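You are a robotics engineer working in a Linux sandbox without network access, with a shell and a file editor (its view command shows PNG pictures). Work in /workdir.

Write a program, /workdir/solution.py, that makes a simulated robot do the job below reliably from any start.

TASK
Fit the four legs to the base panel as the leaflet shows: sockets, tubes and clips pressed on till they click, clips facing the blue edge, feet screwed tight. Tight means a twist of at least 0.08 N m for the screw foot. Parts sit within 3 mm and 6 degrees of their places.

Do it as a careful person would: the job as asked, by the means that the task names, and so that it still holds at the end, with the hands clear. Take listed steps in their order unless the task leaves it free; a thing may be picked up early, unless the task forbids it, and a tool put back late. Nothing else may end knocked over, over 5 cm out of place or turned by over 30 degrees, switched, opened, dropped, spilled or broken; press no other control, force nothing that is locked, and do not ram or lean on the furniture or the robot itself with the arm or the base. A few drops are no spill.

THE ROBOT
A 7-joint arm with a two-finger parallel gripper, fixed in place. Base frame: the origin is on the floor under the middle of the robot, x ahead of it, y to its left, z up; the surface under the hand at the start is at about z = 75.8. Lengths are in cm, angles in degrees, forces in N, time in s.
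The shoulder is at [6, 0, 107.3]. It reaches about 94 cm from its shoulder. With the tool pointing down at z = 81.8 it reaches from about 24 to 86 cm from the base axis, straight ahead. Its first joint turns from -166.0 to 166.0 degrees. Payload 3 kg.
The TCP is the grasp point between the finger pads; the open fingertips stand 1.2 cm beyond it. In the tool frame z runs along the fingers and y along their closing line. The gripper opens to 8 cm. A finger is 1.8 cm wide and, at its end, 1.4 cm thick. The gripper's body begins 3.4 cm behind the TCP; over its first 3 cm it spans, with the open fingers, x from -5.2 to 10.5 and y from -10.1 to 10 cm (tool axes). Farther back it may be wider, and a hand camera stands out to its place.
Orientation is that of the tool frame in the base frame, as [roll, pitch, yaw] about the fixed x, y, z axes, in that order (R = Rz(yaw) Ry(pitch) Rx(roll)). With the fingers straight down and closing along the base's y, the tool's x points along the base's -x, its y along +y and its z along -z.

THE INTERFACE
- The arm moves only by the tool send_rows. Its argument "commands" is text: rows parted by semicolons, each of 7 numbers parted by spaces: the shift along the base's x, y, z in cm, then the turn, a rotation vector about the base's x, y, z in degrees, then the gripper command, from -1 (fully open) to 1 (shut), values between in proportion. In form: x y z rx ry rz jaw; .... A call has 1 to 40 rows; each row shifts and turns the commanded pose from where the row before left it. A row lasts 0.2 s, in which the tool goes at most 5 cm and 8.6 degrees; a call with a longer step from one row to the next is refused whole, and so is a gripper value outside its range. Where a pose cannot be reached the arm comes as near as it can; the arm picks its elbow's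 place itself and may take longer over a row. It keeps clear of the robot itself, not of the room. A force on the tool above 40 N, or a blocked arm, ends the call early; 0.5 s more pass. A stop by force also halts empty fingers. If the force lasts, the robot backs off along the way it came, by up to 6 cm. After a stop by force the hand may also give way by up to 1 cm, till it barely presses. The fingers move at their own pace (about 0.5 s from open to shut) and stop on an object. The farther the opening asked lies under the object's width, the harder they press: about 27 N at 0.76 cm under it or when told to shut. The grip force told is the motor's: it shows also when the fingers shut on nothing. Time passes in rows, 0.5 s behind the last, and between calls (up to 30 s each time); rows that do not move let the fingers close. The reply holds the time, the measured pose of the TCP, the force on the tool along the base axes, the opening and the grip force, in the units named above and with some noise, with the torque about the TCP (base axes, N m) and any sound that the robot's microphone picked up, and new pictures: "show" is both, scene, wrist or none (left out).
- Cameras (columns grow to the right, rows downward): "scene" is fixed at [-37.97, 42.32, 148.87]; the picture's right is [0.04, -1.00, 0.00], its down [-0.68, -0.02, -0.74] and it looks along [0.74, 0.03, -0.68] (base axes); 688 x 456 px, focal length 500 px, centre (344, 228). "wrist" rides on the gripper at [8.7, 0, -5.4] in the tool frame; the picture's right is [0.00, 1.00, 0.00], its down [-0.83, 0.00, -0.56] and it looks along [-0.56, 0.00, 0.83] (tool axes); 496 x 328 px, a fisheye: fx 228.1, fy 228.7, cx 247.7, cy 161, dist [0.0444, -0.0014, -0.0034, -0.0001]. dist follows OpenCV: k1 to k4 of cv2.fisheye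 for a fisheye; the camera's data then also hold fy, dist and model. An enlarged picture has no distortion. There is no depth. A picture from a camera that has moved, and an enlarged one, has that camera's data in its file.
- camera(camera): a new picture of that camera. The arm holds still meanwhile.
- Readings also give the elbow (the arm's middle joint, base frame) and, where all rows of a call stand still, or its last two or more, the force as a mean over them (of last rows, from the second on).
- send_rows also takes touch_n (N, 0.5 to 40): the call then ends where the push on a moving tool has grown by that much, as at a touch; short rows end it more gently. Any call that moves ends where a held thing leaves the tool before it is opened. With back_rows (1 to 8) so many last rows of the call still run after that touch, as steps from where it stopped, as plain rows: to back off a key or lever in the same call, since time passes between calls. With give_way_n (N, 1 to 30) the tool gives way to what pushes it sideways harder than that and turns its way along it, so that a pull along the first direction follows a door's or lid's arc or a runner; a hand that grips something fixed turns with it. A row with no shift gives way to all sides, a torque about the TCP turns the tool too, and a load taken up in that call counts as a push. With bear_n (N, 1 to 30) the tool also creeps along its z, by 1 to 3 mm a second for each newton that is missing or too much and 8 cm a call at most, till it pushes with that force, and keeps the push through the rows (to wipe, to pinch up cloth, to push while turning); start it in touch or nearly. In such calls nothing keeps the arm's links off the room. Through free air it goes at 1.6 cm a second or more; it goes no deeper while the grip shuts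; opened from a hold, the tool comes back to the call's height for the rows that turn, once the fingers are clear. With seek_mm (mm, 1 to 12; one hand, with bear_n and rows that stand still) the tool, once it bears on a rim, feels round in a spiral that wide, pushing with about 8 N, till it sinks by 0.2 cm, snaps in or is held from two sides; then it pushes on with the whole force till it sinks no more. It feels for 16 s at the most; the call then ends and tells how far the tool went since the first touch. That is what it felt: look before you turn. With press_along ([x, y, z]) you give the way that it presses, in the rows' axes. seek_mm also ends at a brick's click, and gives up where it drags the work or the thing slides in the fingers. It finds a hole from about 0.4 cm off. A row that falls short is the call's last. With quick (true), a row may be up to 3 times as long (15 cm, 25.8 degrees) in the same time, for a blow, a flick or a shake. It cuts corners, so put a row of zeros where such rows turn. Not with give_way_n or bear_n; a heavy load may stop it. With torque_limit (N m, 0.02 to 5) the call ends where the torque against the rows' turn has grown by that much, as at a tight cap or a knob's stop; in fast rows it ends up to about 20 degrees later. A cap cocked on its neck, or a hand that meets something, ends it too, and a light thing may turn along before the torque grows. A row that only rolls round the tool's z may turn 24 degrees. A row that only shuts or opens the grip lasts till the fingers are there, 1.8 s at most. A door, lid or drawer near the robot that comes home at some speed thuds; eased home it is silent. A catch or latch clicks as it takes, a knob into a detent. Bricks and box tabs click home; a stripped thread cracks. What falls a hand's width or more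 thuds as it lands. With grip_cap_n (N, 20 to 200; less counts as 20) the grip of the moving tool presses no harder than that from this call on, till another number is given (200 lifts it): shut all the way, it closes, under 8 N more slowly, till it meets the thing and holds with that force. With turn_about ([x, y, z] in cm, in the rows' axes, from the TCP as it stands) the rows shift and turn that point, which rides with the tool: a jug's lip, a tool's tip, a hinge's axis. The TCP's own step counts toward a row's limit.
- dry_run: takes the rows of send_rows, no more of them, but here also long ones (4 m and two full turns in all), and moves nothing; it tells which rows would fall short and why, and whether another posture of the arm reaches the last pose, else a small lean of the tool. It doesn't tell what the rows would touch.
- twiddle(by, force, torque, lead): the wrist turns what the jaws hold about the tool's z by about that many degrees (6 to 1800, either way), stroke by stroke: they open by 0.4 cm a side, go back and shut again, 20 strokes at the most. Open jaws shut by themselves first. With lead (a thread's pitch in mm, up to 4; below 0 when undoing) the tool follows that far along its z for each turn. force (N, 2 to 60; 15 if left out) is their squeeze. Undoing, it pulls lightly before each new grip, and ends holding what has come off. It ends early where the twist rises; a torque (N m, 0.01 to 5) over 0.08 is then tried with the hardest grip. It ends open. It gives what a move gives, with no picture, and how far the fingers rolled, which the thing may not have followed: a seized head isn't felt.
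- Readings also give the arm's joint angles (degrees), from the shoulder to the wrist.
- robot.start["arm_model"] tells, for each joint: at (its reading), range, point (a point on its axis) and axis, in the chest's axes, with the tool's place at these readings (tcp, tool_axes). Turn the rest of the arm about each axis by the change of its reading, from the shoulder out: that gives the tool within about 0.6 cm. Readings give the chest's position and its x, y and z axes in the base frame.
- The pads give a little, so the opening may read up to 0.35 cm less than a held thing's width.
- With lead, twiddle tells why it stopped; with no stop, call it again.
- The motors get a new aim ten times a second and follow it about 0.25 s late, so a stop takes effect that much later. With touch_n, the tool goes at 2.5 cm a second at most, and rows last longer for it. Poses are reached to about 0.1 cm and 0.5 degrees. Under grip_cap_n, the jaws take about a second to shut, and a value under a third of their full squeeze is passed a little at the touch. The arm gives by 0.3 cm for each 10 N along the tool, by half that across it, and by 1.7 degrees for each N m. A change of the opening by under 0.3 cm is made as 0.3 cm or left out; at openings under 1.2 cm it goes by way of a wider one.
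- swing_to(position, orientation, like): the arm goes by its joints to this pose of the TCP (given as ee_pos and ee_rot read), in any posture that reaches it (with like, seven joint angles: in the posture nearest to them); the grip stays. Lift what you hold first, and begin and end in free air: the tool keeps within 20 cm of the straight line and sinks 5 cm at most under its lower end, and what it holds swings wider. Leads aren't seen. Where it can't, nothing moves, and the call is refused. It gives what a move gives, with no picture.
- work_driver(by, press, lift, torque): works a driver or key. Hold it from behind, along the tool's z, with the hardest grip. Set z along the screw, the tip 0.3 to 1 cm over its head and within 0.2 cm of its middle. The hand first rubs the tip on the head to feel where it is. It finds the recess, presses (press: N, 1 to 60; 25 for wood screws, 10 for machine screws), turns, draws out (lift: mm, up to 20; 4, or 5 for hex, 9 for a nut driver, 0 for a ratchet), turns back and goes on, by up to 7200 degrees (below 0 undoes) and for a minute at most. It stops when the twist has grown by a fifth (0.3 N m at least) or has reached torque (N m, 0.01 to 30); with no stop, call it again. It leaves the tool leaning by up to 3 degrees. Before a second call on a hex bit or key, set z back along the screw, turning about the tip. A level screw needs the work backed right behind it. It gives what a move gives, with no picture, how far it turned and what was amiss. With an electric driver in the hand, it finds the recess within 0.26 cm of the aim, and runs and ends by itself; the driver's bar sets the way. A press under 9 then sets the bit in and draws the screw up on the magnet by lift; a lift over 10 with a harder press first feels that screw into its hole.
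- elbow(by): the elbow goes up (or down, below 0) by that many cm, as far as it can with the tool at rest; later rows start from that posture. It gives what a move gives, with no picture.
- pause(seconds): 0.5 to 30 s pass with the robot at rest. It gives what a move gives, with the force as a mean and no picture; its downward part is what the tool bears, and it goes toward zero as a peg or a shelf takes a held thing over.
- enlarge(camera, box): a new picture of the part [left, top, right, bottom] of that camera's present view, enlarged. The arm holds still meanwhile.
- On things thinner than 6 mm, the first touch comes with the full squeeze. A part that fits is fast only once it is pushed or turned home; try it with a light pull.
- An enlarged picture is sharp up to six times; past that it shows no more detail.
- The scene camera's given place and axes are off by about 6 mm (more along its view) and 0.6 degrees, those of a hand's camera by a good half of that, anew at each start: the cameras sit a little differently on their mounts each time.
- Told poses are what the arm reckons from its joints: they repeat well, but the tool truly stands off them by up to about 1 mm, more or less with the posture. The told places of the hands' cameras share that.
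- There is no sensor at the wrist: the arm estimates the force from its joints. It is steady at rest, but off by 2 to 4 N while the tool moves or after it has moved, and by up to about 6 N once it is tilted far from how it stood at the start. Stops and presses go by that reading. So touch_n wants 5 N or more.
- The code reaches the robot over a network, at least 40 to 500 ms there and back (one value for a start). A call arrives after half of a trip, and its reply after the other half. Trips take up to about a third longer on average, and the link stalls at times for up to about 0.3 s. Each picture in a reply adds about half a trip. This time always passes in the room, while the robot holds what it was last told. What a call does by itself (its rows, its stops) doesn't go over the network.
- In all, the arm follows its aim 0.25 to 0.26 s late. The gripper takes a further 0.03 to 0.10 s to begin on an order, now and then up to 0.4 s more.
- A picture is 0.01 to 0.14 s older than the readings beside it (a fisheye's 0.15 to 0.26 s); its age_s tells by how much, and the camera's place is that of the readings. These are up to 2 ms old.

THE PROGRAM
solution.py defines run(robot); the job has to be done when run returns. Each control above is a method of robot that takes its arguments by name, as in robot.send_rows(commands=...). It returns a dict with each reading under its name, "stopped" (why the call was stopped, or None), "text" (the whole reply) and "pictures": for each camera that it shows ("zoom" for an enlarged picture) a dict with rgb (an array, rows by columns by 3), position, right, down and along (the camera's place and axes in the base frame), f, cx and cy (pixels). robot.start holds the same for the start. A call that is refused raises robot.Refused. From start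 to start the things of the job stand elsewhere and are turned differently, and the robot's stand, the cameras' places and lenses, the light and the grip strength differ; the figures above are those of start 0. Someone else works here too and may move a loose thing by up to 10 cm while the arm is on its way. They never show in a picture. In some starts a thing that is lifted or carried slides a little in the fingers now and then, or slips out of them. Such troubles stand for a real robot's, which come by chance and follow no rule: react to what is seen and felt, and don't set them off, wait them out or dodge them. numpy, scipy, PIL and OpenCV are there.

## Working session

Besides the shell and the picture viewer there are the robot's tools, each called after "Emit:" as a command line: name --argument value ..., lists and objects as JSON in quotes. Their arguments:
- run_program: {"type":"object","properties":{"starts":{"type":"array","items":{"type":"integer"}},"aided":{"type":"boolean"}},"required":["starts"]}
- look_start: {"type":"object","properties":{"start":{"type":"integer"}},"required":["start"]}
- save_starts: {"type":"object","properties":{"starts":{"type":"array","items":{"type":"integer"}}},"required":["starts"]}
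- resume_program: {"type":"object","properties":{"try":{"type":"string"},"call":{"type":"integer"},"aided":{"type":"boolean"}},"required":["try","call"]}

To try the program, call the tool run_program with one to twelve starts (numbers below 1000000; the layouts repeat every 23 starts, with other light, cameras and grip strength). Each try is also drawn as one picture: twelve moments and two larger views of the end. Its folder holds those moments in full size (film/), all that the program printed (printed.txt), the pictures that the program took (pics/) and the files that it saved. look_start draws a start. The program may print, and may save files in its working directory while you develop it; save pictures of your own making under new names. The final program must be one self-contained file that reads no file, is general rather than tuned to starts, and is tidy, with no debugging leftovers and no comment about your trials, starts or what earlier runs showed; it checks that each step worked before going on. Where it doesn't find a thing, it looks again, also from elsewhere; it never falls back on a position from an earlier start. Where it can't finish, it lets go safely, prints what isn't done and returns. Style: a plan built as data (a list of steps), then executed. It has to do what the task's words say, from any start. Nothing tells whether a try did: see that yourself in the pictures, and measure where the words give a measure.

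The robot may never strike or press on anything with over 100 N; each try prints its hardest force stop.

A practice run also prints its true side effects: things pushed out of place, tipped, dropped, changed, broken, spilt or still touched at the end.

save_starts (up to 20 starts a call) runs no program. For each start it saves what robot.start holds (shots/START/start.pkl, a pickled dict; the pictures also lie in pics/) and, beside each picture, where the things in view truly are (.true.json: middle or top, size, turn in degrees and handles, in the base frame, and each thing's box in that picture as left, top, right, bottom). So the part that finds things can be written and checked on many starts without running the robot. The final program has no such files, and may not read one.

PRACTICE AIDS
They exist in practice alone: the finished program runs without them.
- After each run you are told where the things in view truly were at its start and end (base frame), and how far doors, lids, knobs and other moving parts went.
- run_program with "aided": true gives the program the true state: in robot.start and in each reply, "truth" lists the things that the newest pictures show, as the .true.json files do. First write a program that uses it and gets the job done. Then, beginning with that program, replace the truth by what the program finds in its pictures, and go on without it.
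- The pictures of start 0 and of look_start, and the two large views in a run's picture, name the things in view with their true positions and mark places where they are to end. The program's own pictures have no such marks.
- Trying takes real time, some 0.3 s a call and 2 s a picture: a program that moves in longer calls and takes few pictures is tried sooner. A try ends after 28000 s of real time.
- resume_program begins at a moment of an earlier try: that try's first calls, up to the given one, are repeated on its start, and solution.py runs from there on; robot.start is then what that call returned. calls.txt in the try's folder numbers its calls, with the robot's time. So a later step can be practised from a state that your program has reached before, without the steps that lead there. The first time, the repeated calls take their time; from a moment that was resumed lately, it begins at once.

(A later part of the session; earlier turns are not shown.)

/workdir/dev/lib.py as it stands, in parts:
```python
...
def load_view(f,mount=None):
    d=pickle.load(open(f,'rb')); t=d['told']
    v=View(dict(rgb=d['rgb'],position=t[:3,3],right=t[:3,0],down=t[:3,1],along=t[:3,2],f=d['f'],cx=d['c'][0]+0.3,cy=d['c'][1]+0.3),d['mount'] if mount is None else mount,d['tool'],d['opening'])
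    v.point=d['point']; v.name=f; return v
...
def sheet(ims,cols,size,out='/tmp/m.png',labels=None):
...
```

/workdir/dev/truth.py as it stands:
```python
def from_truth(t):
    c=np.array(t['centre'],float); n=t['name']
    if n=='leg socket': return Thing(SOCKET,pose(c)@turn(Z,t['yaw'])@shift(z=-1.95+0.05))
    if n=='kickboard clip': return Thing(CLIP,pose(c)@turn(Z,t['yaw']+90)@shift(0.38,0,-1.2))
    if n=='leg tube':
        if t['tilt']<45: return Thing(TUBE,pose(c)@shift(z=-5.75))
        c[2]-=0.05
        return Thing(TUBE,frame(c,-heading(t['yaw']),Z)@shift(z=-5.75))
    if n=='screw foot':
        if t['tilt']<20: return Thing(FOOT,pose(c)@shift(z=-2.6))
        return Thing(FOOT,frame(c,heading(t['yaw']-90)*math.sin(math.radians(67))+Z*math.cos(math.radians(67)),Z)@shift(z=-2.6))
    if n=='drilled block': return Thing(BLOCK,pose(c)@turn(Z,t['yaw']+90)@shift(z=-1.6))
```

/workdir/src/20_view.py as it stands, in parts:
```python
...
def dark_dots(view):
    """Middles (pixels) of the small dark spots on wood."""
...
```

```bash
cd /workdir; sed -n 1,34p runs/033_start56/log.txt | cut -c1-220; grep -v '^    ' runs/033_start56/log.txt | tail -14 | cut -c1-200
```

```text
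== tube 2 T 260.87
    1 swing 426.10 [26.01, 40.2, 90.67] [179.7, -77.9, -74.8] F [2.4, -0.6, -1.6] w 3.07 q [79, 40, -1, 98, -29, 115, -20] dq 1.9  
    2 send_ 427.30 [25.99, 40.2, 90.65] [179.8, -78.0, -74.8] F [2.2, -0.5, -1.6] w 3.07 q    
    3 picture [26.  40.2 86.2] 8.00
see_load 3 score 0.67 tcp moved [0.   0.03 0.02] [-0.  4.  0.] TRUE-est [ 0.05  0.03 -0.21] yaw 105.0 tilt 4
vote tube 3 11.50 1.00 up 1.0 TRUE-est [ 0.05  0.03 -0.21] yaw 105.0 tilt 4
aim offset [-0.04 -0.03]
    4 send_ 429.20 [25.96, 40.19, 89.42] [-179.8, -74.3, -75.2] F [2.4, -0.4, -0.7] w 3.07 q    
    5 send_ 432.00 [25.91, 40.22, 87.03] [-179.6, -73.6, -75.4] F [2.1, -2.2, -0.4] w 3.07 q   {'touch_n': 9} 
    6 send_ 433.20 [25.92, 40.23, 86.92] [-179.5, -73.6, -75.5] F [2.2, -2.0, 1.3] w 3.07 q    
    7 send_ 434.40 [25.92, 40.25, 86.9] [-179.3, -73.7, -75.7] F [1.9, -2.3, 7.1] w 3.07 q    
    8 send_ 435.60 [25.98, 40.22, 86.87] [-179.8, -73.6, -75.3] F [0.8, -1.7, 9.9] w 3.07 q    
    9 send_ 436.80 [26.0, 40.26, 86.8] [-179.6, -73.7, -75.4] F [1.7, -1.6, 13.7] w 3.07 q    
    10 send_ 438.00 [25.98, 40.25, 86.79] [-179.2, -73.7, -75.8] F [1.7, -1.6, 15.3] w 3.07 q    
    11 send_ 439.20 [25.99, 40.2, 86.71] [-179.9, -73.7, -75.2] F [1.2, -3.7, 19.0] w 3.07 q    heard: snap
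    12 send_ 440.40 [25.99, 40.19, 86.71] [-179.8, -73.6, -75.2] F [2.1, -1.5, 2.9] w 3.07 q    
    13 send_ 442.20 [25.98, 40.19, 86.71] [-179.8, -73.6, -75.2] F [2.4, -0.9, -0.5] w 3.26 q    
    14 send_ 443.00 [25.98, 40.19, 86.71] [-179.8, -73.6, -75.2] F [2.4, -0.9, -0.5] w 3.68 q    
    15 send_ 443.80 [25.98, 40.19, 86.71] [-179.8, -73.6, -75.2] F [2.5, -0.9, -0.5] w 5.09 q    
    16 send_ 445.80 [24.44, 45.75, 88.33] [-179.9, -73.6, -75.2] F [2.7, -1.5, 0.0] w 5.09 q    
    17 picture [26.  40.2 82.1] 8.00
confirm 17 score 0.73 off [0.   0.07 0.1 ] [0.1 0.8 0. ] TRUE-goal [0.   0.01 0.  ] yaw 105.0 tilt 0
== tube 3 T 280.32
    18 swing 452.40 [24.41, 45.75, 93.27] [180.0, -73.5, -75.1] F [1.8, -0.3, -0.4] w 5.09 q [80, 43, 1, 86, -28, 120, -22] dq 0.3  
    19 swing 453.80 [32.68, 34.83, 91.77] [143.5, -47.8, -64.3] F [1.3, 0.9, 0.7] w 5.09 q [56, 29, 3, 105, -12, 103, -37] dq 1.7  
    20 swing 455.30 [36.65, 24.55, 91.38] [140.4, -21.0, -86.6] F [-0.1, 0.4, -0.1] w 5.09 q [33, 14, 2, 125, 6, 84, -53] dq 1.2  
    21 swing 456.70 [45.91, 16.33, 89.73] [144.3, 1.6, -112.1] F [0.9, 1.0, -0.3] w 5.09 q [13, 12, 1, 130, 23, 69, -68] dq 0.5  
    22 swing 458.10 [52.85, 0.7, 89.25] [153.8, 18.6, -136.9] F [1.6, 1.7, 0.1] w 5.09 q [-9, 10, 2, 135, 39, 53, -84] dq 0.5  
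    23 send_ 458.90 [52.84, 0.74, 89.19] [153.9, 18.5, -136.8] F [2.0, 1.0, 0.7] w 5.09 q    
    24 picture [52.1 10.  75.6] 7.00
see_again 24 [ 0.11  0.09 -0.  ] score 0.78 TRUE-est [-0.08 -0.19  0.03] yaw -32.0 tilt 90
vote tube 24 0.00 0.60 up -0.0 TRUE-est [-0.08 -0.19  0.03] yaw -32.0 tilt 90
    25 swing 462.60 [65.46, 24.07, 89.91] [179.5, 25.9, 29.6] F [0.1, -0.5, -1.7] w 5.09 q [20, 44, 5, 76, -6, 86, -184] dq 2.4  
    26 send_ 463.40 [65.43, 24.0, 89.91] [179.5, 26.0, 29.5] F [0.7, -0.6, -1.7] w 5.09 q    
confirm 17 score 0.73 off [0.   0.07 0.1 ] [0.1 0.8 0. ] TRUE-goal [0.   0.01 0.  ] yaw 105.0 tilt 0
== tube 3 T 280.32
see_again 24 [ 0.11  0.09 -0.  ] score 0.78 TRUE-est [-0.08 -0.19  0.03] yaw -32.0 tilt 90
vote tube 24 0.00 0.60 up -0.0 TRUE-est [-0.08 -0.19  0.03] yaw -32.0 tilt 90
see_again 27 [-0.1  -0.13 -0.01] score 0.84 TRUE-est [ 0.02 -0.06  0.04] yaw -32.0 tilt 90
vote tube 27 11.50 1.00 up 0.0 TRUE-est [ 0.02 -0.06  0.04] yaw -32.0 tilt 90
take tube [55.18 14.86 75.56] (10.2, 78, 0) cost 8.25 open 5.10 path 4
see_again 32 [0.02 0.02 0.02] score 0.85 TRUE-est [ 0.   -0.08  0.02] yaw -32.0 tilt 90
took w 3.07
see_load 43 score 0.69 tcp moved [-0.27  0.    0.09] [-0.   2.5 -0. ] TRUE-est [ 0.   -0.03 -0.22] yaw 42.0 tilt 3
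vote tube 43 11.50 1.00 up 1.0 TRUE-est [ 0.   -0.03 -0.22] yaw 42.0 tilt 3
aim offset [ 0.03 -0.02]
confirm 57 score 0.77 off [ 0.05 -0.01  0.09] [-0.   0.6  0. ] TRUE-goal [-0.03  0.01  0.  ] yaw 42.0 tilt 0
END T 336.43
```

```bash
cd /workdir; dev/mk; rm -rf /tmp/src_034; cp -r src /tmp/src_034
```

```text
(no output)
```

Emit:
run_program --starts '[43,44,45,57,58,59,60]'

```text
start 43: the program ran to its end; ended at 1319 s after 635 calls; force stops 0; side effects: none; picture: runs/034_start43/film.png
truly, at the start (base frame, cm): leg socket middle [1.5, 49.8, 75.9], turned -47.0 degrees; leg socket middle [41.2, 20.8, 75.9], turned -46.0 degrees; leg socket middle [35.2, 65.0, 75.9], turned 164.0 degrees; leg socket middle [48.9, 48.6, 75.9], turned 156.0 degrees; leg tube middle [9.4, 57.1, 75.6], turned 61.0 degrees; leg tube middle [48.4, 17.9, 75.6], turned 40.0 degrees; leg tube middle [22.5, 69.7, 75.6], turned -161.0 degrees; leg tube middle [71.9, 20.3, 75.6], turned 32.0 degrees; kickboard clip middle [20.7, 81.5, 75.2], turned -75.0 degrees; kickboard clip middle [68.0, 44.3, 75.2], turned 111.0 degrees; screw foot middle [14.9, 72.6, 76.6], turned 134.0 degrees; screw foot middle [46.1, 29.9, 76.6], turned 4.0 degrees; screw foot middle [6.5, 39.3, 76.6], turned 16.0 degrees; screw foot middle [63.0, 5.0, 76.6], turned 88.0 degrees; drilled block middle [-0.7, 67.9, 75.6], turned -45.0 degrees
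truly, at the end (base frame, cm): leg socket middle [33.1, 26.0, 76.7], turned 45.0 degrees; leg socket middle [44.7, 37.6, 76.7], turned -45.0 degrees; leg socket middle [23.4, 58.8, 76.7], turned -135.0 degrees; leg socket middle [11.9, 47.2, 76.7], turned -135.0 degrees; leg tube middle [11.9, 47.2, 82.1], turned 105.0 degrees; leg tube middle [44.7, 37.6, 82.1], turned -47.0 degrees; leg tube middle [23.4, 58.8, 82.1], turned -15.0 degrees; leg tube middle [33.1, 26.0, 82.1], turned 11.0 degrees; kickboard clip middle [32.7, 25.6, 79.9], turned -45.0 degrees; kickboard clip middle [11.4, 46.8, 79.9], turned -45.0 degrees; screw foot middle [23.4, 58.8, 87.7], turned -106.0 degrees; screw foot middle [11.9, 47.2, 87.7], turned 124.0 degrees; screw foot middle [33.1, 26.0, 87.7], turned -96.0 degrees; screw foot middle [44.6, 37.6, 87.7], turned 96.0 degrees; leaflet middle [53.2, 71.2, 87.3], turned -44.0 degrees
press on the front right tube: the part slipped out of the fingers
press on the front right clip: the part slipped out of the fingers
put in the front left foot: the foot is not where it was
All four legs are fitted.

start 44: the program ran to its end; ended at 240 s after 192 calls; force stops 0; side effects: none; picture: runs/034_start44/film.png
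truly, at the start (base frame, cm): leg socket middle [36.6, 63.4, 75.9], turned 22.0 degrees; leg socket middle [58.3, 6.7, 75.9], turned -75.0 degrees; leg socket middle [24.0, 50.7, 75.9], turned 37.0 degrees; leg socket middle [72.2, 21.5, 75.9], turned -47.0 degrees; leg tube middle [46.4, 69.8, 75.6], turned -1.0 degrees; leg tube middle [55.8, -4.6, 75.6], turned -69.0 degrees; leg tube middle [17.7, 40.3, 75.6], turned -140.0 degrees; leg tube middle [68.8, 38.6, 75.6], turned 159.0 degrees; kickboard clip middle [57.6, 50.4, 75.2], turned 23.0 degrees; kickboard clip middle [90.3, 11.8, 75.2], turned 156.0 degrees; screw foot middle [13.4, 70.2, 75.9], turned -152.0 degrees; screw foot middle [44.0, 8.6, 76.6], turned 83.0 degrees; screw foot middle [33.6, 74.1, 76.6], turned 161.0 degrees; screw foot middle [72.5, -11.0, 75.9], turned 113.0 degrees; drilled block middle [14.5, 61.4, 75.6], turned -40.0 degrees
truly, at the end (base frame, cm): leg socket middle [36.6, 63.4, 75.9], turned 22.0 degrees; leg socket middle [58.3, 6.7, 75.9], turned -75.0 degrees; leg socket middle [24.0, 50.7, 75.9], turned 37.0 degrees; leg socket middle [72.2, 21.5, 75.9], turned -47.0 degrees; leg tube middle [46.4, 69.8, 75.6], turned -1.0 degrees; leg tube middle [55.8, -4.6, 75.6], turned -69.0 degrees; leg tube middle [17.7, 40.3, 75.6], turned -140.0 degrees; leg tube middle [68.8, 38.6, 75.6], turned 159.0 degrees; kickboard clip middle [57.6, 50.4, 75.2], turned 23.0 degrees; kickboard clip middle [90.3, 11.8, 75.2], turned 156.0 degrees; screw foot middle [13.4, 70.2, 75.9], turned -152.0 degrees; screw foot middle [44.0, 8.6, 76.6], turned 83.0 degrees; screw foot middle [33.6, 74.1, 76.6], turned 161.0 degrees; screw foot middle [72.5, -11.0, 75.9], turned 113.0 degrees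; drilled block middle [14.5, 61.4, 75.6], turned -40.0 degrees
find the panel: the panel is not to be seen
find the panel: the panel is not to be seen
find the panel: the panel is not to be seen
find the panel: the panel is not to be seen
find the panel: the panel is not to be seen
find the panel: the panel is not to be seen
find the panel: the panel is not to be seen
find the panel: the panel is not to be seen
find the panel: the panel is not to be seen
find the panel: the panel is not to be seen
find the panel: the panel is not to be seen
find the panel: the panel is not to be seen
Not done: find the panel; survey the table; press on the rear left socket; press on the rear right socket; press on the front left socket; press on the front right socket; press on the rear left tube; press on the rear right tube; press on the front left tube; press on the front right tube; press on the front left clip; press on the front right clip; put in the rear left foot; screw the rear left foot tight; put in the rear right foot; screw the rear right foot tight; put in the front left foot; screw the front left foot tight; put in the front right foot; screw the front right foot tight; take the hand away

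start 45: the program ran to its end; ended at 1355 s after 640 calls; force stops 0; side effects: none; picture: runs/034_start45/film.png
truly, at the start (base frame, cm): leg socket middle [16.6, 51.6, 75.9], turned -17.0 degrees; leg socket middle [57.0, 15.9, 75.9], turned 100.0 degrees; leg socket middle [32.2, 66.7, 75.9], turned -73.0 degrees; leg socket middle [68.2, 20.5, 75.9], turned 9.0 degrees; leg tube middle [27.1, 56.0, 75.6], turned 3.0 degrees; leg tube middle [73.3, 31.9, 75.6], turned 20.0 degrees; leg tube middle [8.4, 64.8, 75.6], turned 36.0 degrees; leg tube middle [68.6, 49.1, 75.6], turned 117.0 degrees; kickboard clip middle [49.6, 69.3, 75.2], turned -37.0 degrees; kickboard clip middle [68.9, 4.4, 75.2], turned -134.0 degrees; screw foot middle [19.6, 84.5, 76.6], turned 24.0 degrees; screw foot middle [75.2, -0.5, 76.6], turned -1.0 degrees; screw foot middle [11.0, 76.0, 76.6], turned 149.0 degrees; screw foot middle [87.8, 26.7, 77.2], turned 135.0 degrees
truly, at the end (base frame, cm): leg socket middle [65.9, 37.6, 76.7], turned -45.0 degrees; leg socket middle [44.7, 58.8, 76.7], turned -135.0 degrees; leg socket middle [54.3, 26.0, 76.7], turned -45.0 degrees; leg socket middle [33.1, 47.2, 76.7], turned 135.0 degrees; leg tube middle [44.7, 58.8, 82.1], turned 145.0 degrees; leg tube middle [65.9, 37.6, 82.1], turned -65.0 degrees; leg tube middle [33.0, 47.2, 82.1], turned 127.0 degrees; leg tube middle [54.3, 26.0, 82.1], turned -37.0 degrees; kickboard clip middle [53.9, 25.6, 79.9], turned -44.0 degrees; kickboard clip middle [32.6, 46.8, 79.9], turned -45.0 degrees; screw foot middle [33.0, 47.2, 87.7], turned -166.0 degrees; screw foot middle [44.7, 58.8, 87.7], turned 158.0 degrees; screw foot middle [65.9, 37.6, 87.7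], turned 168.0 degrees; screw foot middle [54.2, 26.0, 87.7], turned -39.0 degrees
All four legs are fitted.

start 57: the program ran to its end; ended at 1363 s after 574 calls; force stops 0; side effects: none; picture: runs/034_start57/film.png
truly, at the start (base frame, cm): leg socket middle [42.0, 57.1, 75.9], turned -170.0 degrees; leg socket middle [43.1, -19.0, 75.9], turned 111.0 degrees; leg socket middle [52.4, 32.6, 75.9], turned -51.0 degrees; leg socket middle [71.0, -43.3, 75.9], turned 124.0 degrees; leg tube middle [75.4, 39.6, 75.6], turned 177.0 degrees; leg tube middle [74.9, -25.4, 75.6], turned -127.0 degrees; leg tube middle [79.0, 31.3, 75.6], turned 172.0 degrees; leg tube middle [50.3, -17.1, 79.7], turned 164.0 degrees; kickboard clip middle [62.6, 35.5, 75.2], turned 87.0 degrees; kickboard clip middle [62.3, -21.1, 75.2], turned -92.0 degrees; screw foot middle [39.9, 32.4, 76.6], turned -159.0 degrees; screw foot middle [41.8, -42.2, 76.6], turned 125.0 degrees; screw foot middle [62.6, 54.7, 76.6], turned 29.0 degrees; screw foot middle [50.7, -43.5, 76.6], turned -89.0 degrees
truly, at the end (base frame, cm): leg socket middle [63.2, -10.0, 76.7], turned -90.0 degrees; leg socket middle [46.8, -10.0, 76.7], turned 0.0 degrees; leg socket middle [63.2, 20.0, 76.7], turned -90.0 degrees; leg socket middle [46.8, 20.0, 76.7], turned -180.0 degrees; leg tube middle [46.8, 20.0, 82.1], turned -68.0 degrees; leg tube middle [46.7, -10.0, 82.1], turned -60.0 degrees; leg tube middle [63.2, 20.0, 82.1], turned 90.0 degrees; leg tube middle [63.2, -10.0, 82.1], turned -144.0 degrees; kickboard clip middle [46.2, -10.0, 79.9], turned -90.0 degrees; kickboard clip middle [46.2, 20.0, 79.9], turned -89.0 degrees; screw foot middle [46.8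, 19.9, 87.7], turned 154.0 degrees; screw foot middle [63.2, 19.9, 87.7], turned -9.0 degrees; screw foot middle [46.7, -10.0, 87.7], turned 155.0 degrees; screw foot middle [63.2, -10.0, 87.7], turned -115.0 degrees
press on the front right socket: the fingers did not close on the part
All four legs are fitted.

start 58: the program ran to its end; ended at 1426 s after 591 calls; force stops 0; side effects: none; picture: runs/034_start58/film.png
truly, at the start (base frame, cm): leg socket middle [23.6, 69.1, 75.9], turned 12.0 degrees; leg socket middle [45.9, 11.3, 75.9], turned -37.0 degrees; leg socket middle [45.3, 62.5, 75.9], turned 151.0 degrees; leg socket middle [60.4, 30.3, 75.9], turned 101.0 degrees; leg tube middle [12.8, 41.6, 75.6], turned -40.0 degrees; leg tube middle [66.2, 42.4, 75.6], turned 124.0 degrees; leg tube middle [22.4, 83.7, 75.6], turned 93.0 degrees; leg tube middle [52.4, 20.1, 75.6], turned 68.0 degrees; kickboard clip middle [18.7, 59.6, 75.2], turned 139.0 degrees; kickboard clip middle [56.2, 48.9, 75.2], turned -2.0 degrees; screw foot middle [-9.4, 66.9, 76.6], turned 99.0 degrees; screw foot middle [74.3, 7.7, 76.6], turned 61.0 degrees; screw foot middle [0.8, 78.6, 76.6], turned 15.0 degrees; screw foot middle [58.1, 3.5, 76.6], turned 54.0 degrees; drilled block middle [6.4, 67.9, 75.6], turned -45.0 degrees
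truly, at the end (base frame, cm): leg socket middle [30.6, 58.8, 76.7], turned 45.0 degrees; leg socket middle [40.2, 26.0, 76.7], turned 45.0 degrees; leg socket middle [51.8, 37.6, 76.7], turned -135.0 degrees; leg socket middle [19.0, 47.2, 76.7], turned -45.0 degrees; leg tube middle [30.6, 58.9, 82.1], turned -61.0 degrees; leg tube middle [19.0, 47.2, 82.1], turned 29.0 degrees; leg tube middle [40.2, 26.0, 82.1], turned -27.0 degrees; leg tube middle [51.8, 37.6, 82.1], turned -25.0 degrees; kickboard clip middle [18.5, 46.8, 79.9], turned -45.0 degrees; kickboard clip middle [39.7, 25.6, 79.9], turned -45.0 degrees; screw foot middle [51.9, 37.6, 87.7], turned 166.0 degrees; screw foot middle [30.6, 58.9, 87.7], turned -111.0 degrees; screw foot middle [19.0, 47.2, 87.7], turned -116.0 degrees; screw foot middle [40.1, 25.9, 87.7], turned -156.0 degrees
press on the rear right tube: the tube is not where it was
All four legs are fitted.

start 59: the program ran to its end; ended at 1517 s after 625 calls; force stops 0; side effects: none; picture: runs/034_start59/film.png
truly, at the start (base frame, cm): leg socket middle [59.0, 54.5, 75.9], turned 174.0 degrees; leg socket middle [58.3, -21.0, 75.9], turned -125.0 degrees; leg socket middle [53.3, 29.3, 75.9], turned -154.0 degrees; leg socket middle [82.3, -12.3, 75.9], turned 3.0 degrees; leg tube middle [88.8, 11.5, 75.6], turned 76.0 degrees; leg tube middle [58.8, -48.3, 75.6], turned 131.0 degrees; leg tube middle [80.9, 27.2, 75.6], turned -16.0 degrees; leg tube middle [83.3, -42.8, 75.6], turned 23.0 degrees; kickboard clip middle [68.3, 30.6, 75.2], turned 60.0 degrees; kickboard clip middle [84.0, -22.3, 75.2], turned -173.0 degrees; screw foot middle [48.8, 18.7, 76.6], turned -171.0 degrees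; screw foot middle [66.4, -44.1, 76.6], turned 70.0 degrees; screw foot middle [49.2, 52.4, 76.6], turned -113.0 degrees; screw foot middle [48.4, -15.6, 76.6], turned 111.0 degrees; drilled block middle [62.5, 43.5, 75.6], turned -90.0 degrees
truly, at the end (base frame, cm): leg socket middle [56.8, -10.0, 76.7], turned 180.0 degrees; leg socket middle [56.8, 20.0, 76.7], turned 0.0 degrees; leg socket middle [73.2, -10.0, 76.7], turned 180.0 degrees; leg socket middle [73.2, 20.0, 76.7], turned 90.0 degrees; leg tube middle [56.8, 20.0, 82.1], turned 63.0 degrees; leg tube middle [73.2, -10.1, 82.1], turned -100.0 degrees; leg tube middle [73.2, 19.9, 82.1], turned -130.0 degrees; leg tube middle [56.8, -10.0, 82.1], turned -44.0 degrees; kickboard clip middle [56.2, -10.0, 79.9], turned -90.0 degrees; kickboard clip middle [56.2, 20.0, 79.9], turned -90.0 degrees; screw foot middle [56.8, -10.1, 87.7], turned -17.0 degrees; screw foot middle [73.1, -10.1, 87.7], turned -136.0 degrees; screw foot middle [73.2, 19.9, 87.7], turned -98.0 degrees; screw foot middle [56.8, 20.0, 87.7], turned -115.0 degrees
press on the front right tube: the tube is not where it was
All four legs are fitted.

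start 60: the program ran to its end; ended at 1293 s after 614 calls; force stops 0; side effects: none; picture: runs/034_start60/film.png
truly, at the start (base frame, cm): leg socket middle [18.4, 34.1, 75.9], turned -140.0 degrees; leg socket middle [61.4, 1.1, 75.9], turned -101.0 degrees; leg socket middle [33.2, 50.6, 75.9], turned 44.0 degrees; leg socket middle [85.1, 23.1, 75.9], turned 112.0 degrees; leg tube middle [21.7, 43.4, 75.6], turned 66.0 degrees; leg tube middle [72.4, 14.0, 75.6], turned 122.0 degrees; leg tube middle [32.2, 71.7, 75.6], turned 90.0 degrees; leg tube middle [93.1, 0.2, 75.6], turned -49.0 degrees; kickboard clip middle [52.9, 47.1, 75.2], turned 52.0 degrees; kickboard clip middle [72.1, 30.5, 75.2], turned -134.0 degrees; screw foot middle [6.9, 51.3, 76.6], turned 138.0 degrees; screw foot middle [86.0, -4.8, 76.6], turned 96.0 degrees; screw foot middle [16.3, 62.0, 76.6], turned 88.0 degrees; screw foot middle [78.4, -16.6, 76.6], turned -146.0 degrees
truly, at the end (base frame, cm): leg socket middle [54.3, 11.9, 76.7], turned -135.0 degrees; leg socket middle [44.7, 44.7, 76.7], turned 135.0 degrees; leg socket middle [65.9, 23.5, 76.7], turned -135.0 degrees; leg socket middle [33.1, 33.1, 76.7], turned -45.0 degrees; leg tube middle [44.7, 44.7, 82.1], turned -15.0 degrees; leg tube middle [65.9, 23.5, 82.1], turned -54.0 degrees; leg tube middle [33.1, 33.1, 82.1], turned 105.0 degrees; leg tube middle [54.3, 11.9, 82.1], turned -18.0 degrees; kickboard clip middle [32.6, 32.7, 79.9], turned -46.0 degrees; kickboard clip middle [53.9, 11.5, 79.9], turned -45.0 degrees; screw foot middle [66.0, 23.6, 87.7], turned -45.0 degrees; screw foot middle [54.3, 11.9, 87.7], turned -64.0 degrees; screw foot middle [33.0, 33.2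, 87.7], turned -35.0 degrees; screw foot middle [44.7, 44.7, 87.7], turned -127.0 degrees
All four legs are fitted.
```

```bash
cd /workdir; head -30 runs/034_start44/log.txt | cut -c1-200; ls runs/034_start44/pics | head -12; cat > /tmp/a.py <<'E'
exec(open('/workdir/dev/lib.py').read())
d='/workdir/runs/034_start44/'
ims=[cv2.imread(sorted(glob.glob(d+'pics/*scene.png'))[1])[...,::-1].copy()];lab=['scene']
for f in sorted(glob.glob(d+'v*.pkl'))[:5]:
    v=load_view(f); im=v.rgb.copy()
    for p in dark_dots(v): cv2.circle(im,tuple(int(x) for x in p),9,(255,0,0),1)
    ims.append(im); lab.append(f[-8:-4]+' %d'%len(dark_dots(v)))
sheet(ims,3,500,labels=lab)
E
python /tmp/a.py
```

```text
    1 swing 3.60 [50.35, 31.26, 101.33] [-179.9, -24.5, -149.9] F [0.5, -0.3, 1.3] w 8.00 q [35, 17, -1, 102, 2, 86, 4] dq 0.9  
    2 send_ 4.40 [50.32, 31.28, 101.31] [-179.8, -24.4, -150.0] F [0.4, -0.5, 0.8] w 8.00 q    
    3 picture [45.3 28.4 75.8] 22
    4 swing 7.10 [31.24, 37.84, 92.3] [-180.0, -24.2, -29.9] F [1.1, -0.7, 1.4] w 8.00 q [55, 0, 7, 143, -36, 44, -60] dq 7.7  
    5 send_ 7.80 [31.26, 37.82, 92.25] [179.9, -24.3, -29.8] F [0.9, -0.4, 1.1] w 8.00 q    
    6 picture [36.2 35.  75.8] 14
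    7 swing 10.40 [43.09, 27.66, 91.41] [-178.9, -9.6, -136.5] F [1.4, 1.0, 0.2] w 8.00 q [41, 4, -4, 137, -3, 48, -4] dq 7.8  
    8 swing 12.50 [53.27, 15.89, 92.3] [-180.0, -24.1, 119.7] F [-0.4, 0.9, -0.1] w 8.00 q [14, 8, -1, 131, 30, 52, 52] dq 2.8  
    9 send_ 13.30 [53.27, 15.89, 92.3] [179.9, -24.1, 120.0] F [-0.6, 1.0, -0.0] w 8.00 q    
    10 picture [50.4 20.9 75.8] 14
    11 swing 15.20 [49.06, 18.03, 95.79] [-153.9, -35.2, 49.2] F [-0.9, -1.1, 2.3] w 8.00 q [13, -4, -1, 145, 63, 48, 87] dq 1.0  
    12 send_ 16.00 [49.06, 18.03, 95.79] [-154.0, -35.2, 49.6] F [-0.6, -1.0, 2.2] w 8.00 q    
    13 picture [46.8 31.5 75.8] 22
    14 swing 18.00 [35.1, 38.11, 103.96] [-161.8, -43.0, 84.8] F [-1.2, -0.5, 1.6] w 8.00 q [42, -13, 0, 145, 63, 49, 86] dq 1.1  
!! find the panel: the panel is not to be seen
recover
    15 send_ 18.80 [35.15, 38.07, 103.93] [-161.6, -43.1, 84.5] F [-1.4, -0.6, 1.7] w 8.00 q    
    16 swing 22.70 [50.29, 31.25, 101.36] [-179.9, -24.2, -150.1] F [-0.8, 1.4, 2.2] w 8.00 q [36, 17, -2, 102, 2, 85, 4] dq 2.2  
    17 send_ 23.50 [50.29, 31.26, 101.32] [-179.9, -24.2, -150.2] F [-0.6, 1.2, 1.9] w 8.00 q    
    18 picture [45.3 28.4 75.8] 22
    19 swing 26.20 [31.25, 37.87, 92.28] [179.8, -24.3, -29.8] F [0.9, 0.8, 1.5] w 8.00 q [56, 0, 6, 143, -36, 44, -60] dq 6.9  
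    20 send_ 27.00 [31.3, 37.88, 92.31] [179.8, -24.2, -30.1] F [0.7, 1.0, 1.3] w 8.00 q    
    21 picture [36.2 35.  75.8] 14
    22 swing 29.40 [43.19, 27.71, 91.52] [-178.9, -9.6, -136.5] F [-1.1, 1.8, 2.7] w 8.00 q [42, 4, -4, 137, -2, 48, -5] dq 8.2  
    23 swing 31.50 [53.2, 15.88, 92.31] [179.8, -24.3, 120.1] F [-0.5, -0.6, 1.1] w 8.00 q [11, 8, 2, 131, 30, 52, 52] dq 0.3  
    24 send_ 32.30 [53.2, 15.89, 92.32] [179.8, -24.3, 120.1] F [-0.6, -0.6, 1.0] w 8.00 q    
    25 picture [50.4 20.9 75.8] 14
    26 swing 34.20 [48.98, 17.99, 95.81] [-154.2, -35.5, 49.5] F [-0.8, 0.0, 1.9] w 8.00 q [10, -4, 2, 145, 63, 48, 86] dq 2.1  
    27 send_ 35.00 [49.05, 18.07, 95.81] [-154.2, -35.5, 49.7] F [-0.9, -0.8, 1.6] w 8.00 q    
    28 picture [46.8 31.5 75.8] 22
000_scene.json
000_scene.png
000_wrist.json
000_wrist.png
001_scene.json
001_scene.png
004_zoom.json
004_zoom.png
008_zoom.json
008_zoom.png
013_zoom.json
013_zoom.png
```

View /tmp/m.png

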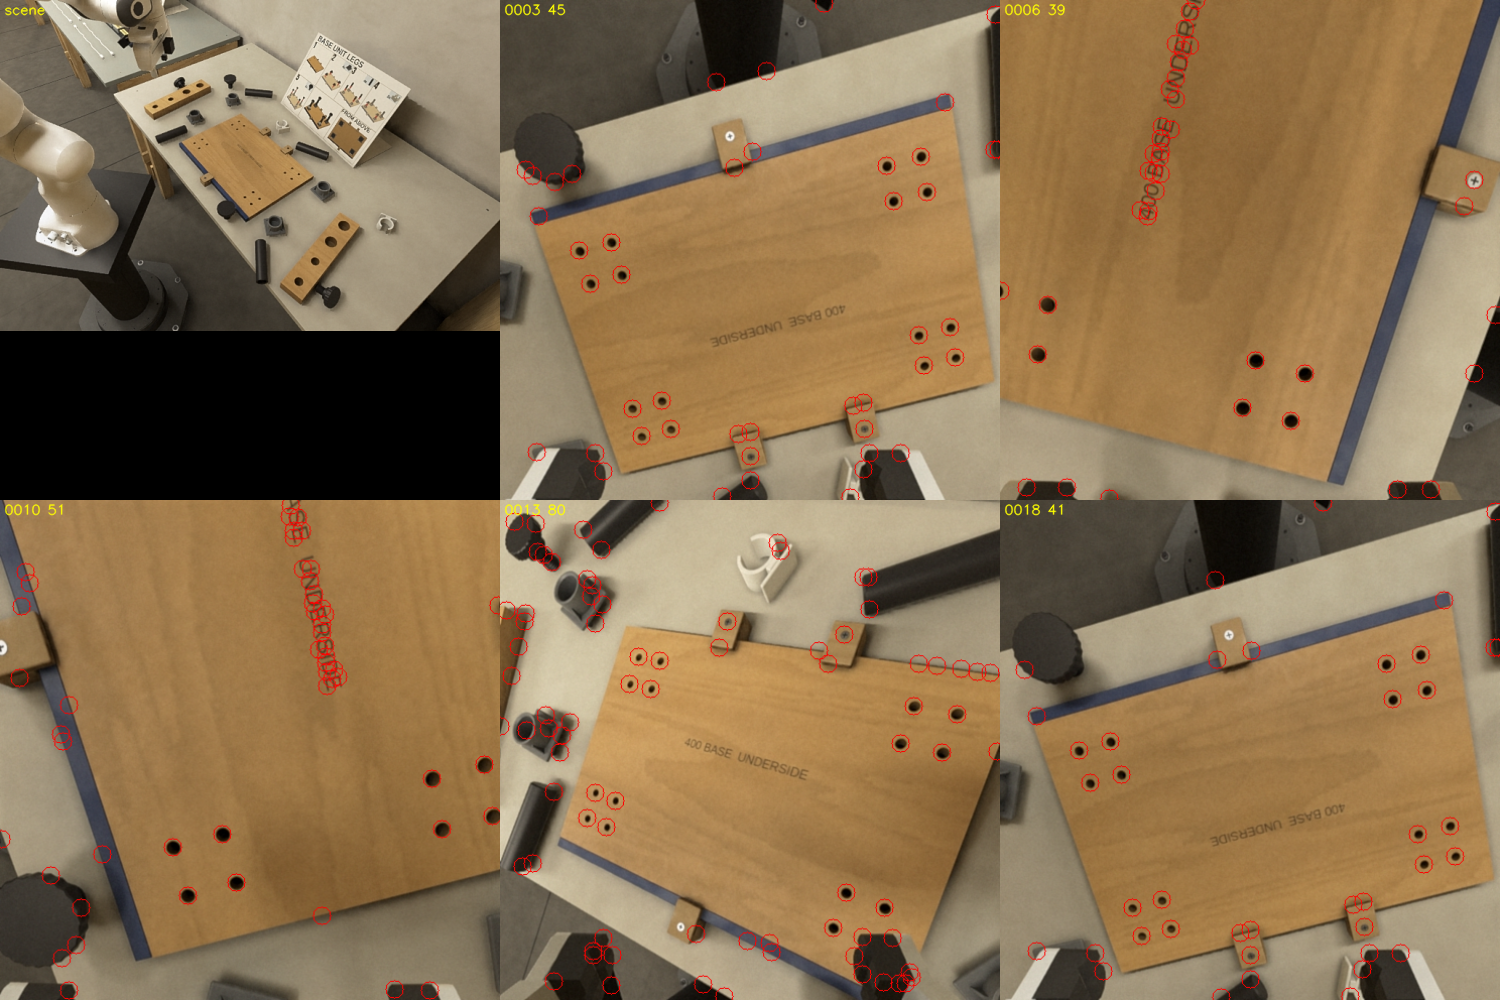

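```bash
cd /workdir; cat src/20_view.py; ls runs/034_start44 | head -50
```

```text
# ---------------------------------------------------------------- pictures

class View:
    """One picture with its camera. `mount` corrects the told place of the camera."""

    def __init__(self, picture, mount=None, tool=None, opening=8.0):
        self.rgb = np.asarray(picture["rgb"])
        self.told = pose(picture["position"], np.column_stack(
            [picture["right"], picture["down"], picture["along"]]))
        self.focal = float(picture["f"])
        self.centre = np.array([picture["cx"], picture["cy"]], float) - 0.3
        self.tool, self.opening = tool, opening
        self.set_mount(np.eye(4) if mount is None else mount)
        smooth = cv2.GaussianBlur(self.rgb.astype(np.float32), (0, 0), 0.8)
        self.log_rgb = np.log(smooth + 12.0)

    def set_mount(self, mount):
        self.camera = self.told @ mount
        self.eye = self.camera[:3, 3]

    def project(self, points):
        local = (points - self.eye) @ self.camera[:3, :3]
        return self.focal * local[..., :2] / np.maximum(local[..., 2:], 1e-3) + self.centre

    def depth(self, points):
        return (points - self.eye) @ self.camera[:3, 2]

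    def on_level(self, pixels, z):
        """Where the rays through these pixels meet the level z."""
        flat = (np.atleast_2d(pixels) - self.centre) / self.focal
        rays = np.column_stack([flat, np.ones(len(flat))]) @ self.camera[:3, :3].T
        return self.eye + rays * ((z - self.eye[2]) / np.minimum(rays[:, 2], -1e-3))[:, None]

    def inside(self, pixels, border=3):
        rows, columns = self.rgb.shape[:2]
        return ((pixels > border) & (pixels < [columns - 1 - border, rows - 1 - border])).all(-1)

    @cached_property
    def hand_depth(self):
        """The depth of the hand at each pixel; infinite where it is not in the picture."""
        rows, columns = self.rgb.shape[:2]
        pixels = np.stack(np.meshgrid(np.arange(2, columns + 2, 4), np.arange(2, rows + 2, 4)), -1)
        rays = np.dstack([(pixels - self.centre) / self.focal, np.ones(pixels.shape[:2])]) @ self.camera[:3, :3].T
        hand = Thing(Shape("hand", fingers(self.opening, SEEN_FINGER) + SEEN_BODY), self.tool)
        depth = minimum_filter(hand.hit(self.eye, rays), 2 * int(self.focal / 600 + 1) + 1)
        return depth.repeat(4, 0).repeat(4, 1)[:rows, :columns].astype(np.float32)

    def shows(self, points):
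        pixels, depth = self.project(points), self.depth(points)
        inside = self.inside(pixels) & (depth > 1)
        columns, rows = np.moveaxis(np.where(inside[..., None], pixels, 0).astype(int), -1, 0)
        return inside & (depth < self.hand_depth[rows, columns] - 0.1)

    @cached_property
    def gradient(self):
        """The slope of brightness or warmth at sharp edges; soft shadows are left out."""
        best = np.zeros(self.rgb.shape[:2] + (2,), np.float32)
        for image in (self.log_rgb[..., 0], 0.8 * cv2.GaussianBlur(warmth(self.log_rgb), (0, 0), 0.7)):
            fine = np.dstack([cv2.Scharr(image, -1, 1, 0), cv2.Scharr(image, -1, 0, 1)]) / 32
            soft = cv2.GaussianBlur(fine, (0, 0), 3.0)
            share = ((fine - soft) * fine).sum(-1) / ((fine ** 2).sum(-1) + 1e-9)
            fine *= np.clip(1.8 * share, 0, 1)[..., None]
            best = np.where(((fine ** 2).sum(-1) > (best ** 2).sum(-1))[..., None], fine, best)
        return best

    @cached_property
    def faint(self):
        """The slope at which an edge counts by half."""
        return 0.006 + 4 * float(np.median(np.linalg.norm(self.gradient, axis=-1)))

    @cached_property
    def neutral(self):
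        """The warmth of the bare table."""
        light = self.log_rgb[::4, ::4, 2]
        return float(np.percentile(warmth(self.log_rgb[::4, ::4])[light > np.percentile(light, 75)], 30))

    def strength(self, slope):
        return slope ** 2 / (slope ** 2 + self.faint ** 2)

    @cached_property
    def edge_maps(self):
        """Nearness to edges, for 16 directions from dark to light and then for 8 of either sense."""
        size = np.linalg.norm(self.gradient, axis=-1) + 1e-9
        strength = self.strength(size) * np.isinf(self.hand_depth)
        maps = []
        for degrees in np.arange(16) * 22.5:
            along = np.maximum(self.gradient @ heading(degrees)[:2].astype(np.float32) / size, 0)
            edges = (255 * strength * np.clip(9 * along - 7.7, 0, 1)).astype(np.uint8)
            maps.append(cv2.GaussianBlur(cv2.dilate(edges, np.ones((2, 2))), (0, 0), 0.9))
        return np.array(maps + [np.maximum(maps[index], maps[index + 8]) for index in range(8)])


def sample(image, pixels):
    """Bilinear samples of an image at an array (rows, columns, 2) of places."""
    return cv2.remap(image, np.asarray(pixels, np.float32), None, cv2.INTER_LINEAR,
                     borderMode=cv2.BORDER_REPLICATE)


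class Grid:
    """A level map; its rows run along the x of `origin` and its columns along the y."""

    def __init__(self, origin, x_range, y_range, step):
        self.origin, self.step = origin, step
        self.xs, self.ys = np.arange(*x_range, step), np.arange(*y_range, step)
        self.local = np.stack(np.meshgrid(self.xs, self.ys, [0.0], indexing="ij"), -1)[:, :, 0]

    def points(self, z):
        points = apply(self.origin, self.local)
        points[..., 2] = z
        return points

    def place(self, row, column, z):
        return np.append(apply(self.origin, self.local[row, column])[:2], z)


def warmth(log_rgb):
    """High on wood, low on blue and whatever the brightness."""
    return log_rgb[..., 0] - log_rgb[..., 2]


def correlate(image, kernel):
    return cv2.filter2D(image.astype(np.float32), -1, kernel.astype(np.float32),
                        borderType=cv2.BORDER_CONSTANT)


def kernel_axes(radius, step, degrees=0.0):
    """Coordinates along and across a heading for the cells of a square kernel."""
    ticks = np.arange(-round(radius / step), round(radius / step) + 1) * step
    x, y = np.meshgrid(ticks, ticks, indexing="ij")
    c, s, _ = heading(degrees)
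    return c * x + s * y, c * y - s * x


def averaging(mask):
    return mask / max(mask.sum(), 1)


def guess_panel(view):
    """Rough pose of the panel, a wooden oblong with a blue edge, and how well it matches."""
    grid = Grid(np.eye(4), (-50, 110), (-100, 110), 0.5)
    points = grid.points(PANEL_Z)
    pixels = view.project(points)
    seen = view.inside(pixels) & (view.depth(points) > 5)
    colour = sample(view.log_rgb, pixels)
    reach = np.hypot(points[..., 0], points[..., 1])
    near = seen & (reach > 35) & (reach < 90)
    if near.sum() < 500:
        return None, 0.0
    tone, light = warmth(colour), colour.mean(-1)
    neutral = np.percentile(tone[near & (light > np.percentile(light[near], 60))], 30)
    wood = np.clip((tone - neutral - 0.2) / 0.2, 0, 1) * seen
    blue = np.clip((neutral - tone - 0.15) / 0.2, 0, 1) * seen
    best = (None, 0.0)
    for degrees in range(-180, 180, 4):
        u, v = kernel_axes(29, grid.step, degrees)
        top = (abs(u) < 13) & (abs(v) < 19.5)
        border = (abs(u + 0.5) < 17.5) & (abs(v) < 23.5) & ((abs(u + 0.5) > 14.5) | (abs(v) > 21))
        edge = (abs(u + 14) < 1.0) & (abs(v) < 20)
        score = correlate(wood, averaging(top) - averaging(border)) + correlate(blue, averaging(edge))
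        score[(reach < 30) | (reach > 90)] = 0
        row, column = np.unravel_index(score.argmax(), score.shape)
        if score[row, column] > best[1]:
            best = (pose(grid.place(row, column, PANEL_Z)) @ turn(Z, degrees), float(score[row, column]))
    return best


def dark_dots(view):
    """Middles (pixels) of the small dark spots on wood."""
    size = max(9, int(view.focal * 2.4 / (view.eye[2] - PANEL_Z)) | 1)
    around = cv2.medianBlur(view.rgb, size).astype(np.float32) + 1
    ratio = view.rgb[..., 0] / around[..., 0]
    spots = (ratio < 0.62) & (around[..., 0] > 1.3 * around[..., 2])
    count, labels, stats, _ = cv2.connectedComponentsWithStats(spots.astype(np.uint8))
    dots = []
    for label in range(1, count):
        if 4 < stats[label, cv2.CC_STAT_AREA] < 0.3 * size * size:
            rows, columns = np.nonzero(cv2.dilate((labels == label).astype(np.uint8), np.ones((3, 3))))
            weight = np.clip((0.85 - ratio[rows, columns]) / 0.3, 0, 1)
            dots.append([np.average(columns, weights=weight), np.average(rows, weights=weight)])
    return np.array(dots).reshape(-1, 2)


def match_holes(view, guess):
    """The panel pose near a guess that explains the most dark dots as holes, and their number."""
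    pixels = dark_dots(view)
    best = (guess, 0, 0.0)
    for depth in (-1.0, 0.0, 1.0) if len(pixels) >= 6 else ():
        dots = view.on_level(pixels, PANEL_Z + depth) - depth * Z
        tree = cKDTree(dots)
        for degrees in np.arange(-12, 12.1, 1.0):
            turned = guess @ turn(Z, degrees)
            holes = apply(turned, HOLE_PLACES)
            offsets = (dots[:, None] - holes).reshape(-1, 3)
            offsets = offsets[np.linalg.norm(offsets, axis=1) < 8]
            if len(offsets):
                misses = tree.query(holes + offsets[:, None])[0]
                votes = np.clip(1.2 - misses / 0.6, 0, 1).sum(1)
                top = votes.argmax()
                if votes[top] > best[2]:
                    best = (moved(turned, offsets[top]), int((misses[top] < 0.6).sum()), votes[top])
    return best[:2]


def calibrate(views, panel):
    """Camera mount and panel pose from the holes in several views, the residual and the count."""
    dots = [dark_dots(view) for view in views]
    state = np.zeros(10)

    def place(values):
        for view in views:
            view.set_mount(twist(values[:6]))
        return panel @ twist([*values[6:9], 0, 0, values[9]])

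    def residuals(values, pairs):
        holes = apply(place(values), HOLE_PLACES)
        errors = [(view.project(holes[index]) - pixels).ravel() for view, index, pixels in pairs]
        return np.concatenate(errors + [values[:3] * 0.3, values[3:6] * 15, values[8:9] * 40])

    for gate in (1.2, 0.5, 0.2):
        holes = apply(place(state), HOLE_PLACES)
        pairs = []
        for view, pixels in zip(views, dots):
            if len(pixels):
                distance, nearest = cKDTree(view.on_level(pixels, holes[0, 2])).query(holes)
                pairs.append((view, np.nonzero(distance < gate)[0], pixels[nearest[distance < gate]]))
        solution = least_squares(residuals, state, loss="soft_l1", f_scale=0.3, args=(pairs,))
        state = solution.x
    used = sum(len(index) >= 6 for _, index, _ in pairs)
    return twist(state[:6]), place(state), float(np.std(solution.fun)), used


calls.txt
film
film.png
log.txt
pics
printed.txt
solution.py
v0003.pkl
v0006.pkl
v0010.pkl
v0013.pkl
v0018.pkl
v0021.pkl
v0025.pkl
v0028.pkl
v0033.pkl
v0036.pkl
v0040.pkl
v0043.pkl
v0048.pkl
v0051.pkl
v0055.pkl
v0058.pkl
v0063.pkl
v0066.pkl
v0070.pkl
v0073.pkl
v0078.pkl
v0081.pkl
v0085.pkl
v0088.pkl
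v0093.pkl
v0096.pkl
v0100.pkl
v0103.pkl
v0108.pkl
v0111.pkl
v0115.pkl
v0118.pkl
v0123.pkl
v0126.pkl
v0130.pkl
v0133.pkl
v0138.pkl
v0141.pkl
v0145.pkl
v0148.pkl
v0153.pkl
v0156.pkl
v0160.pkl
```

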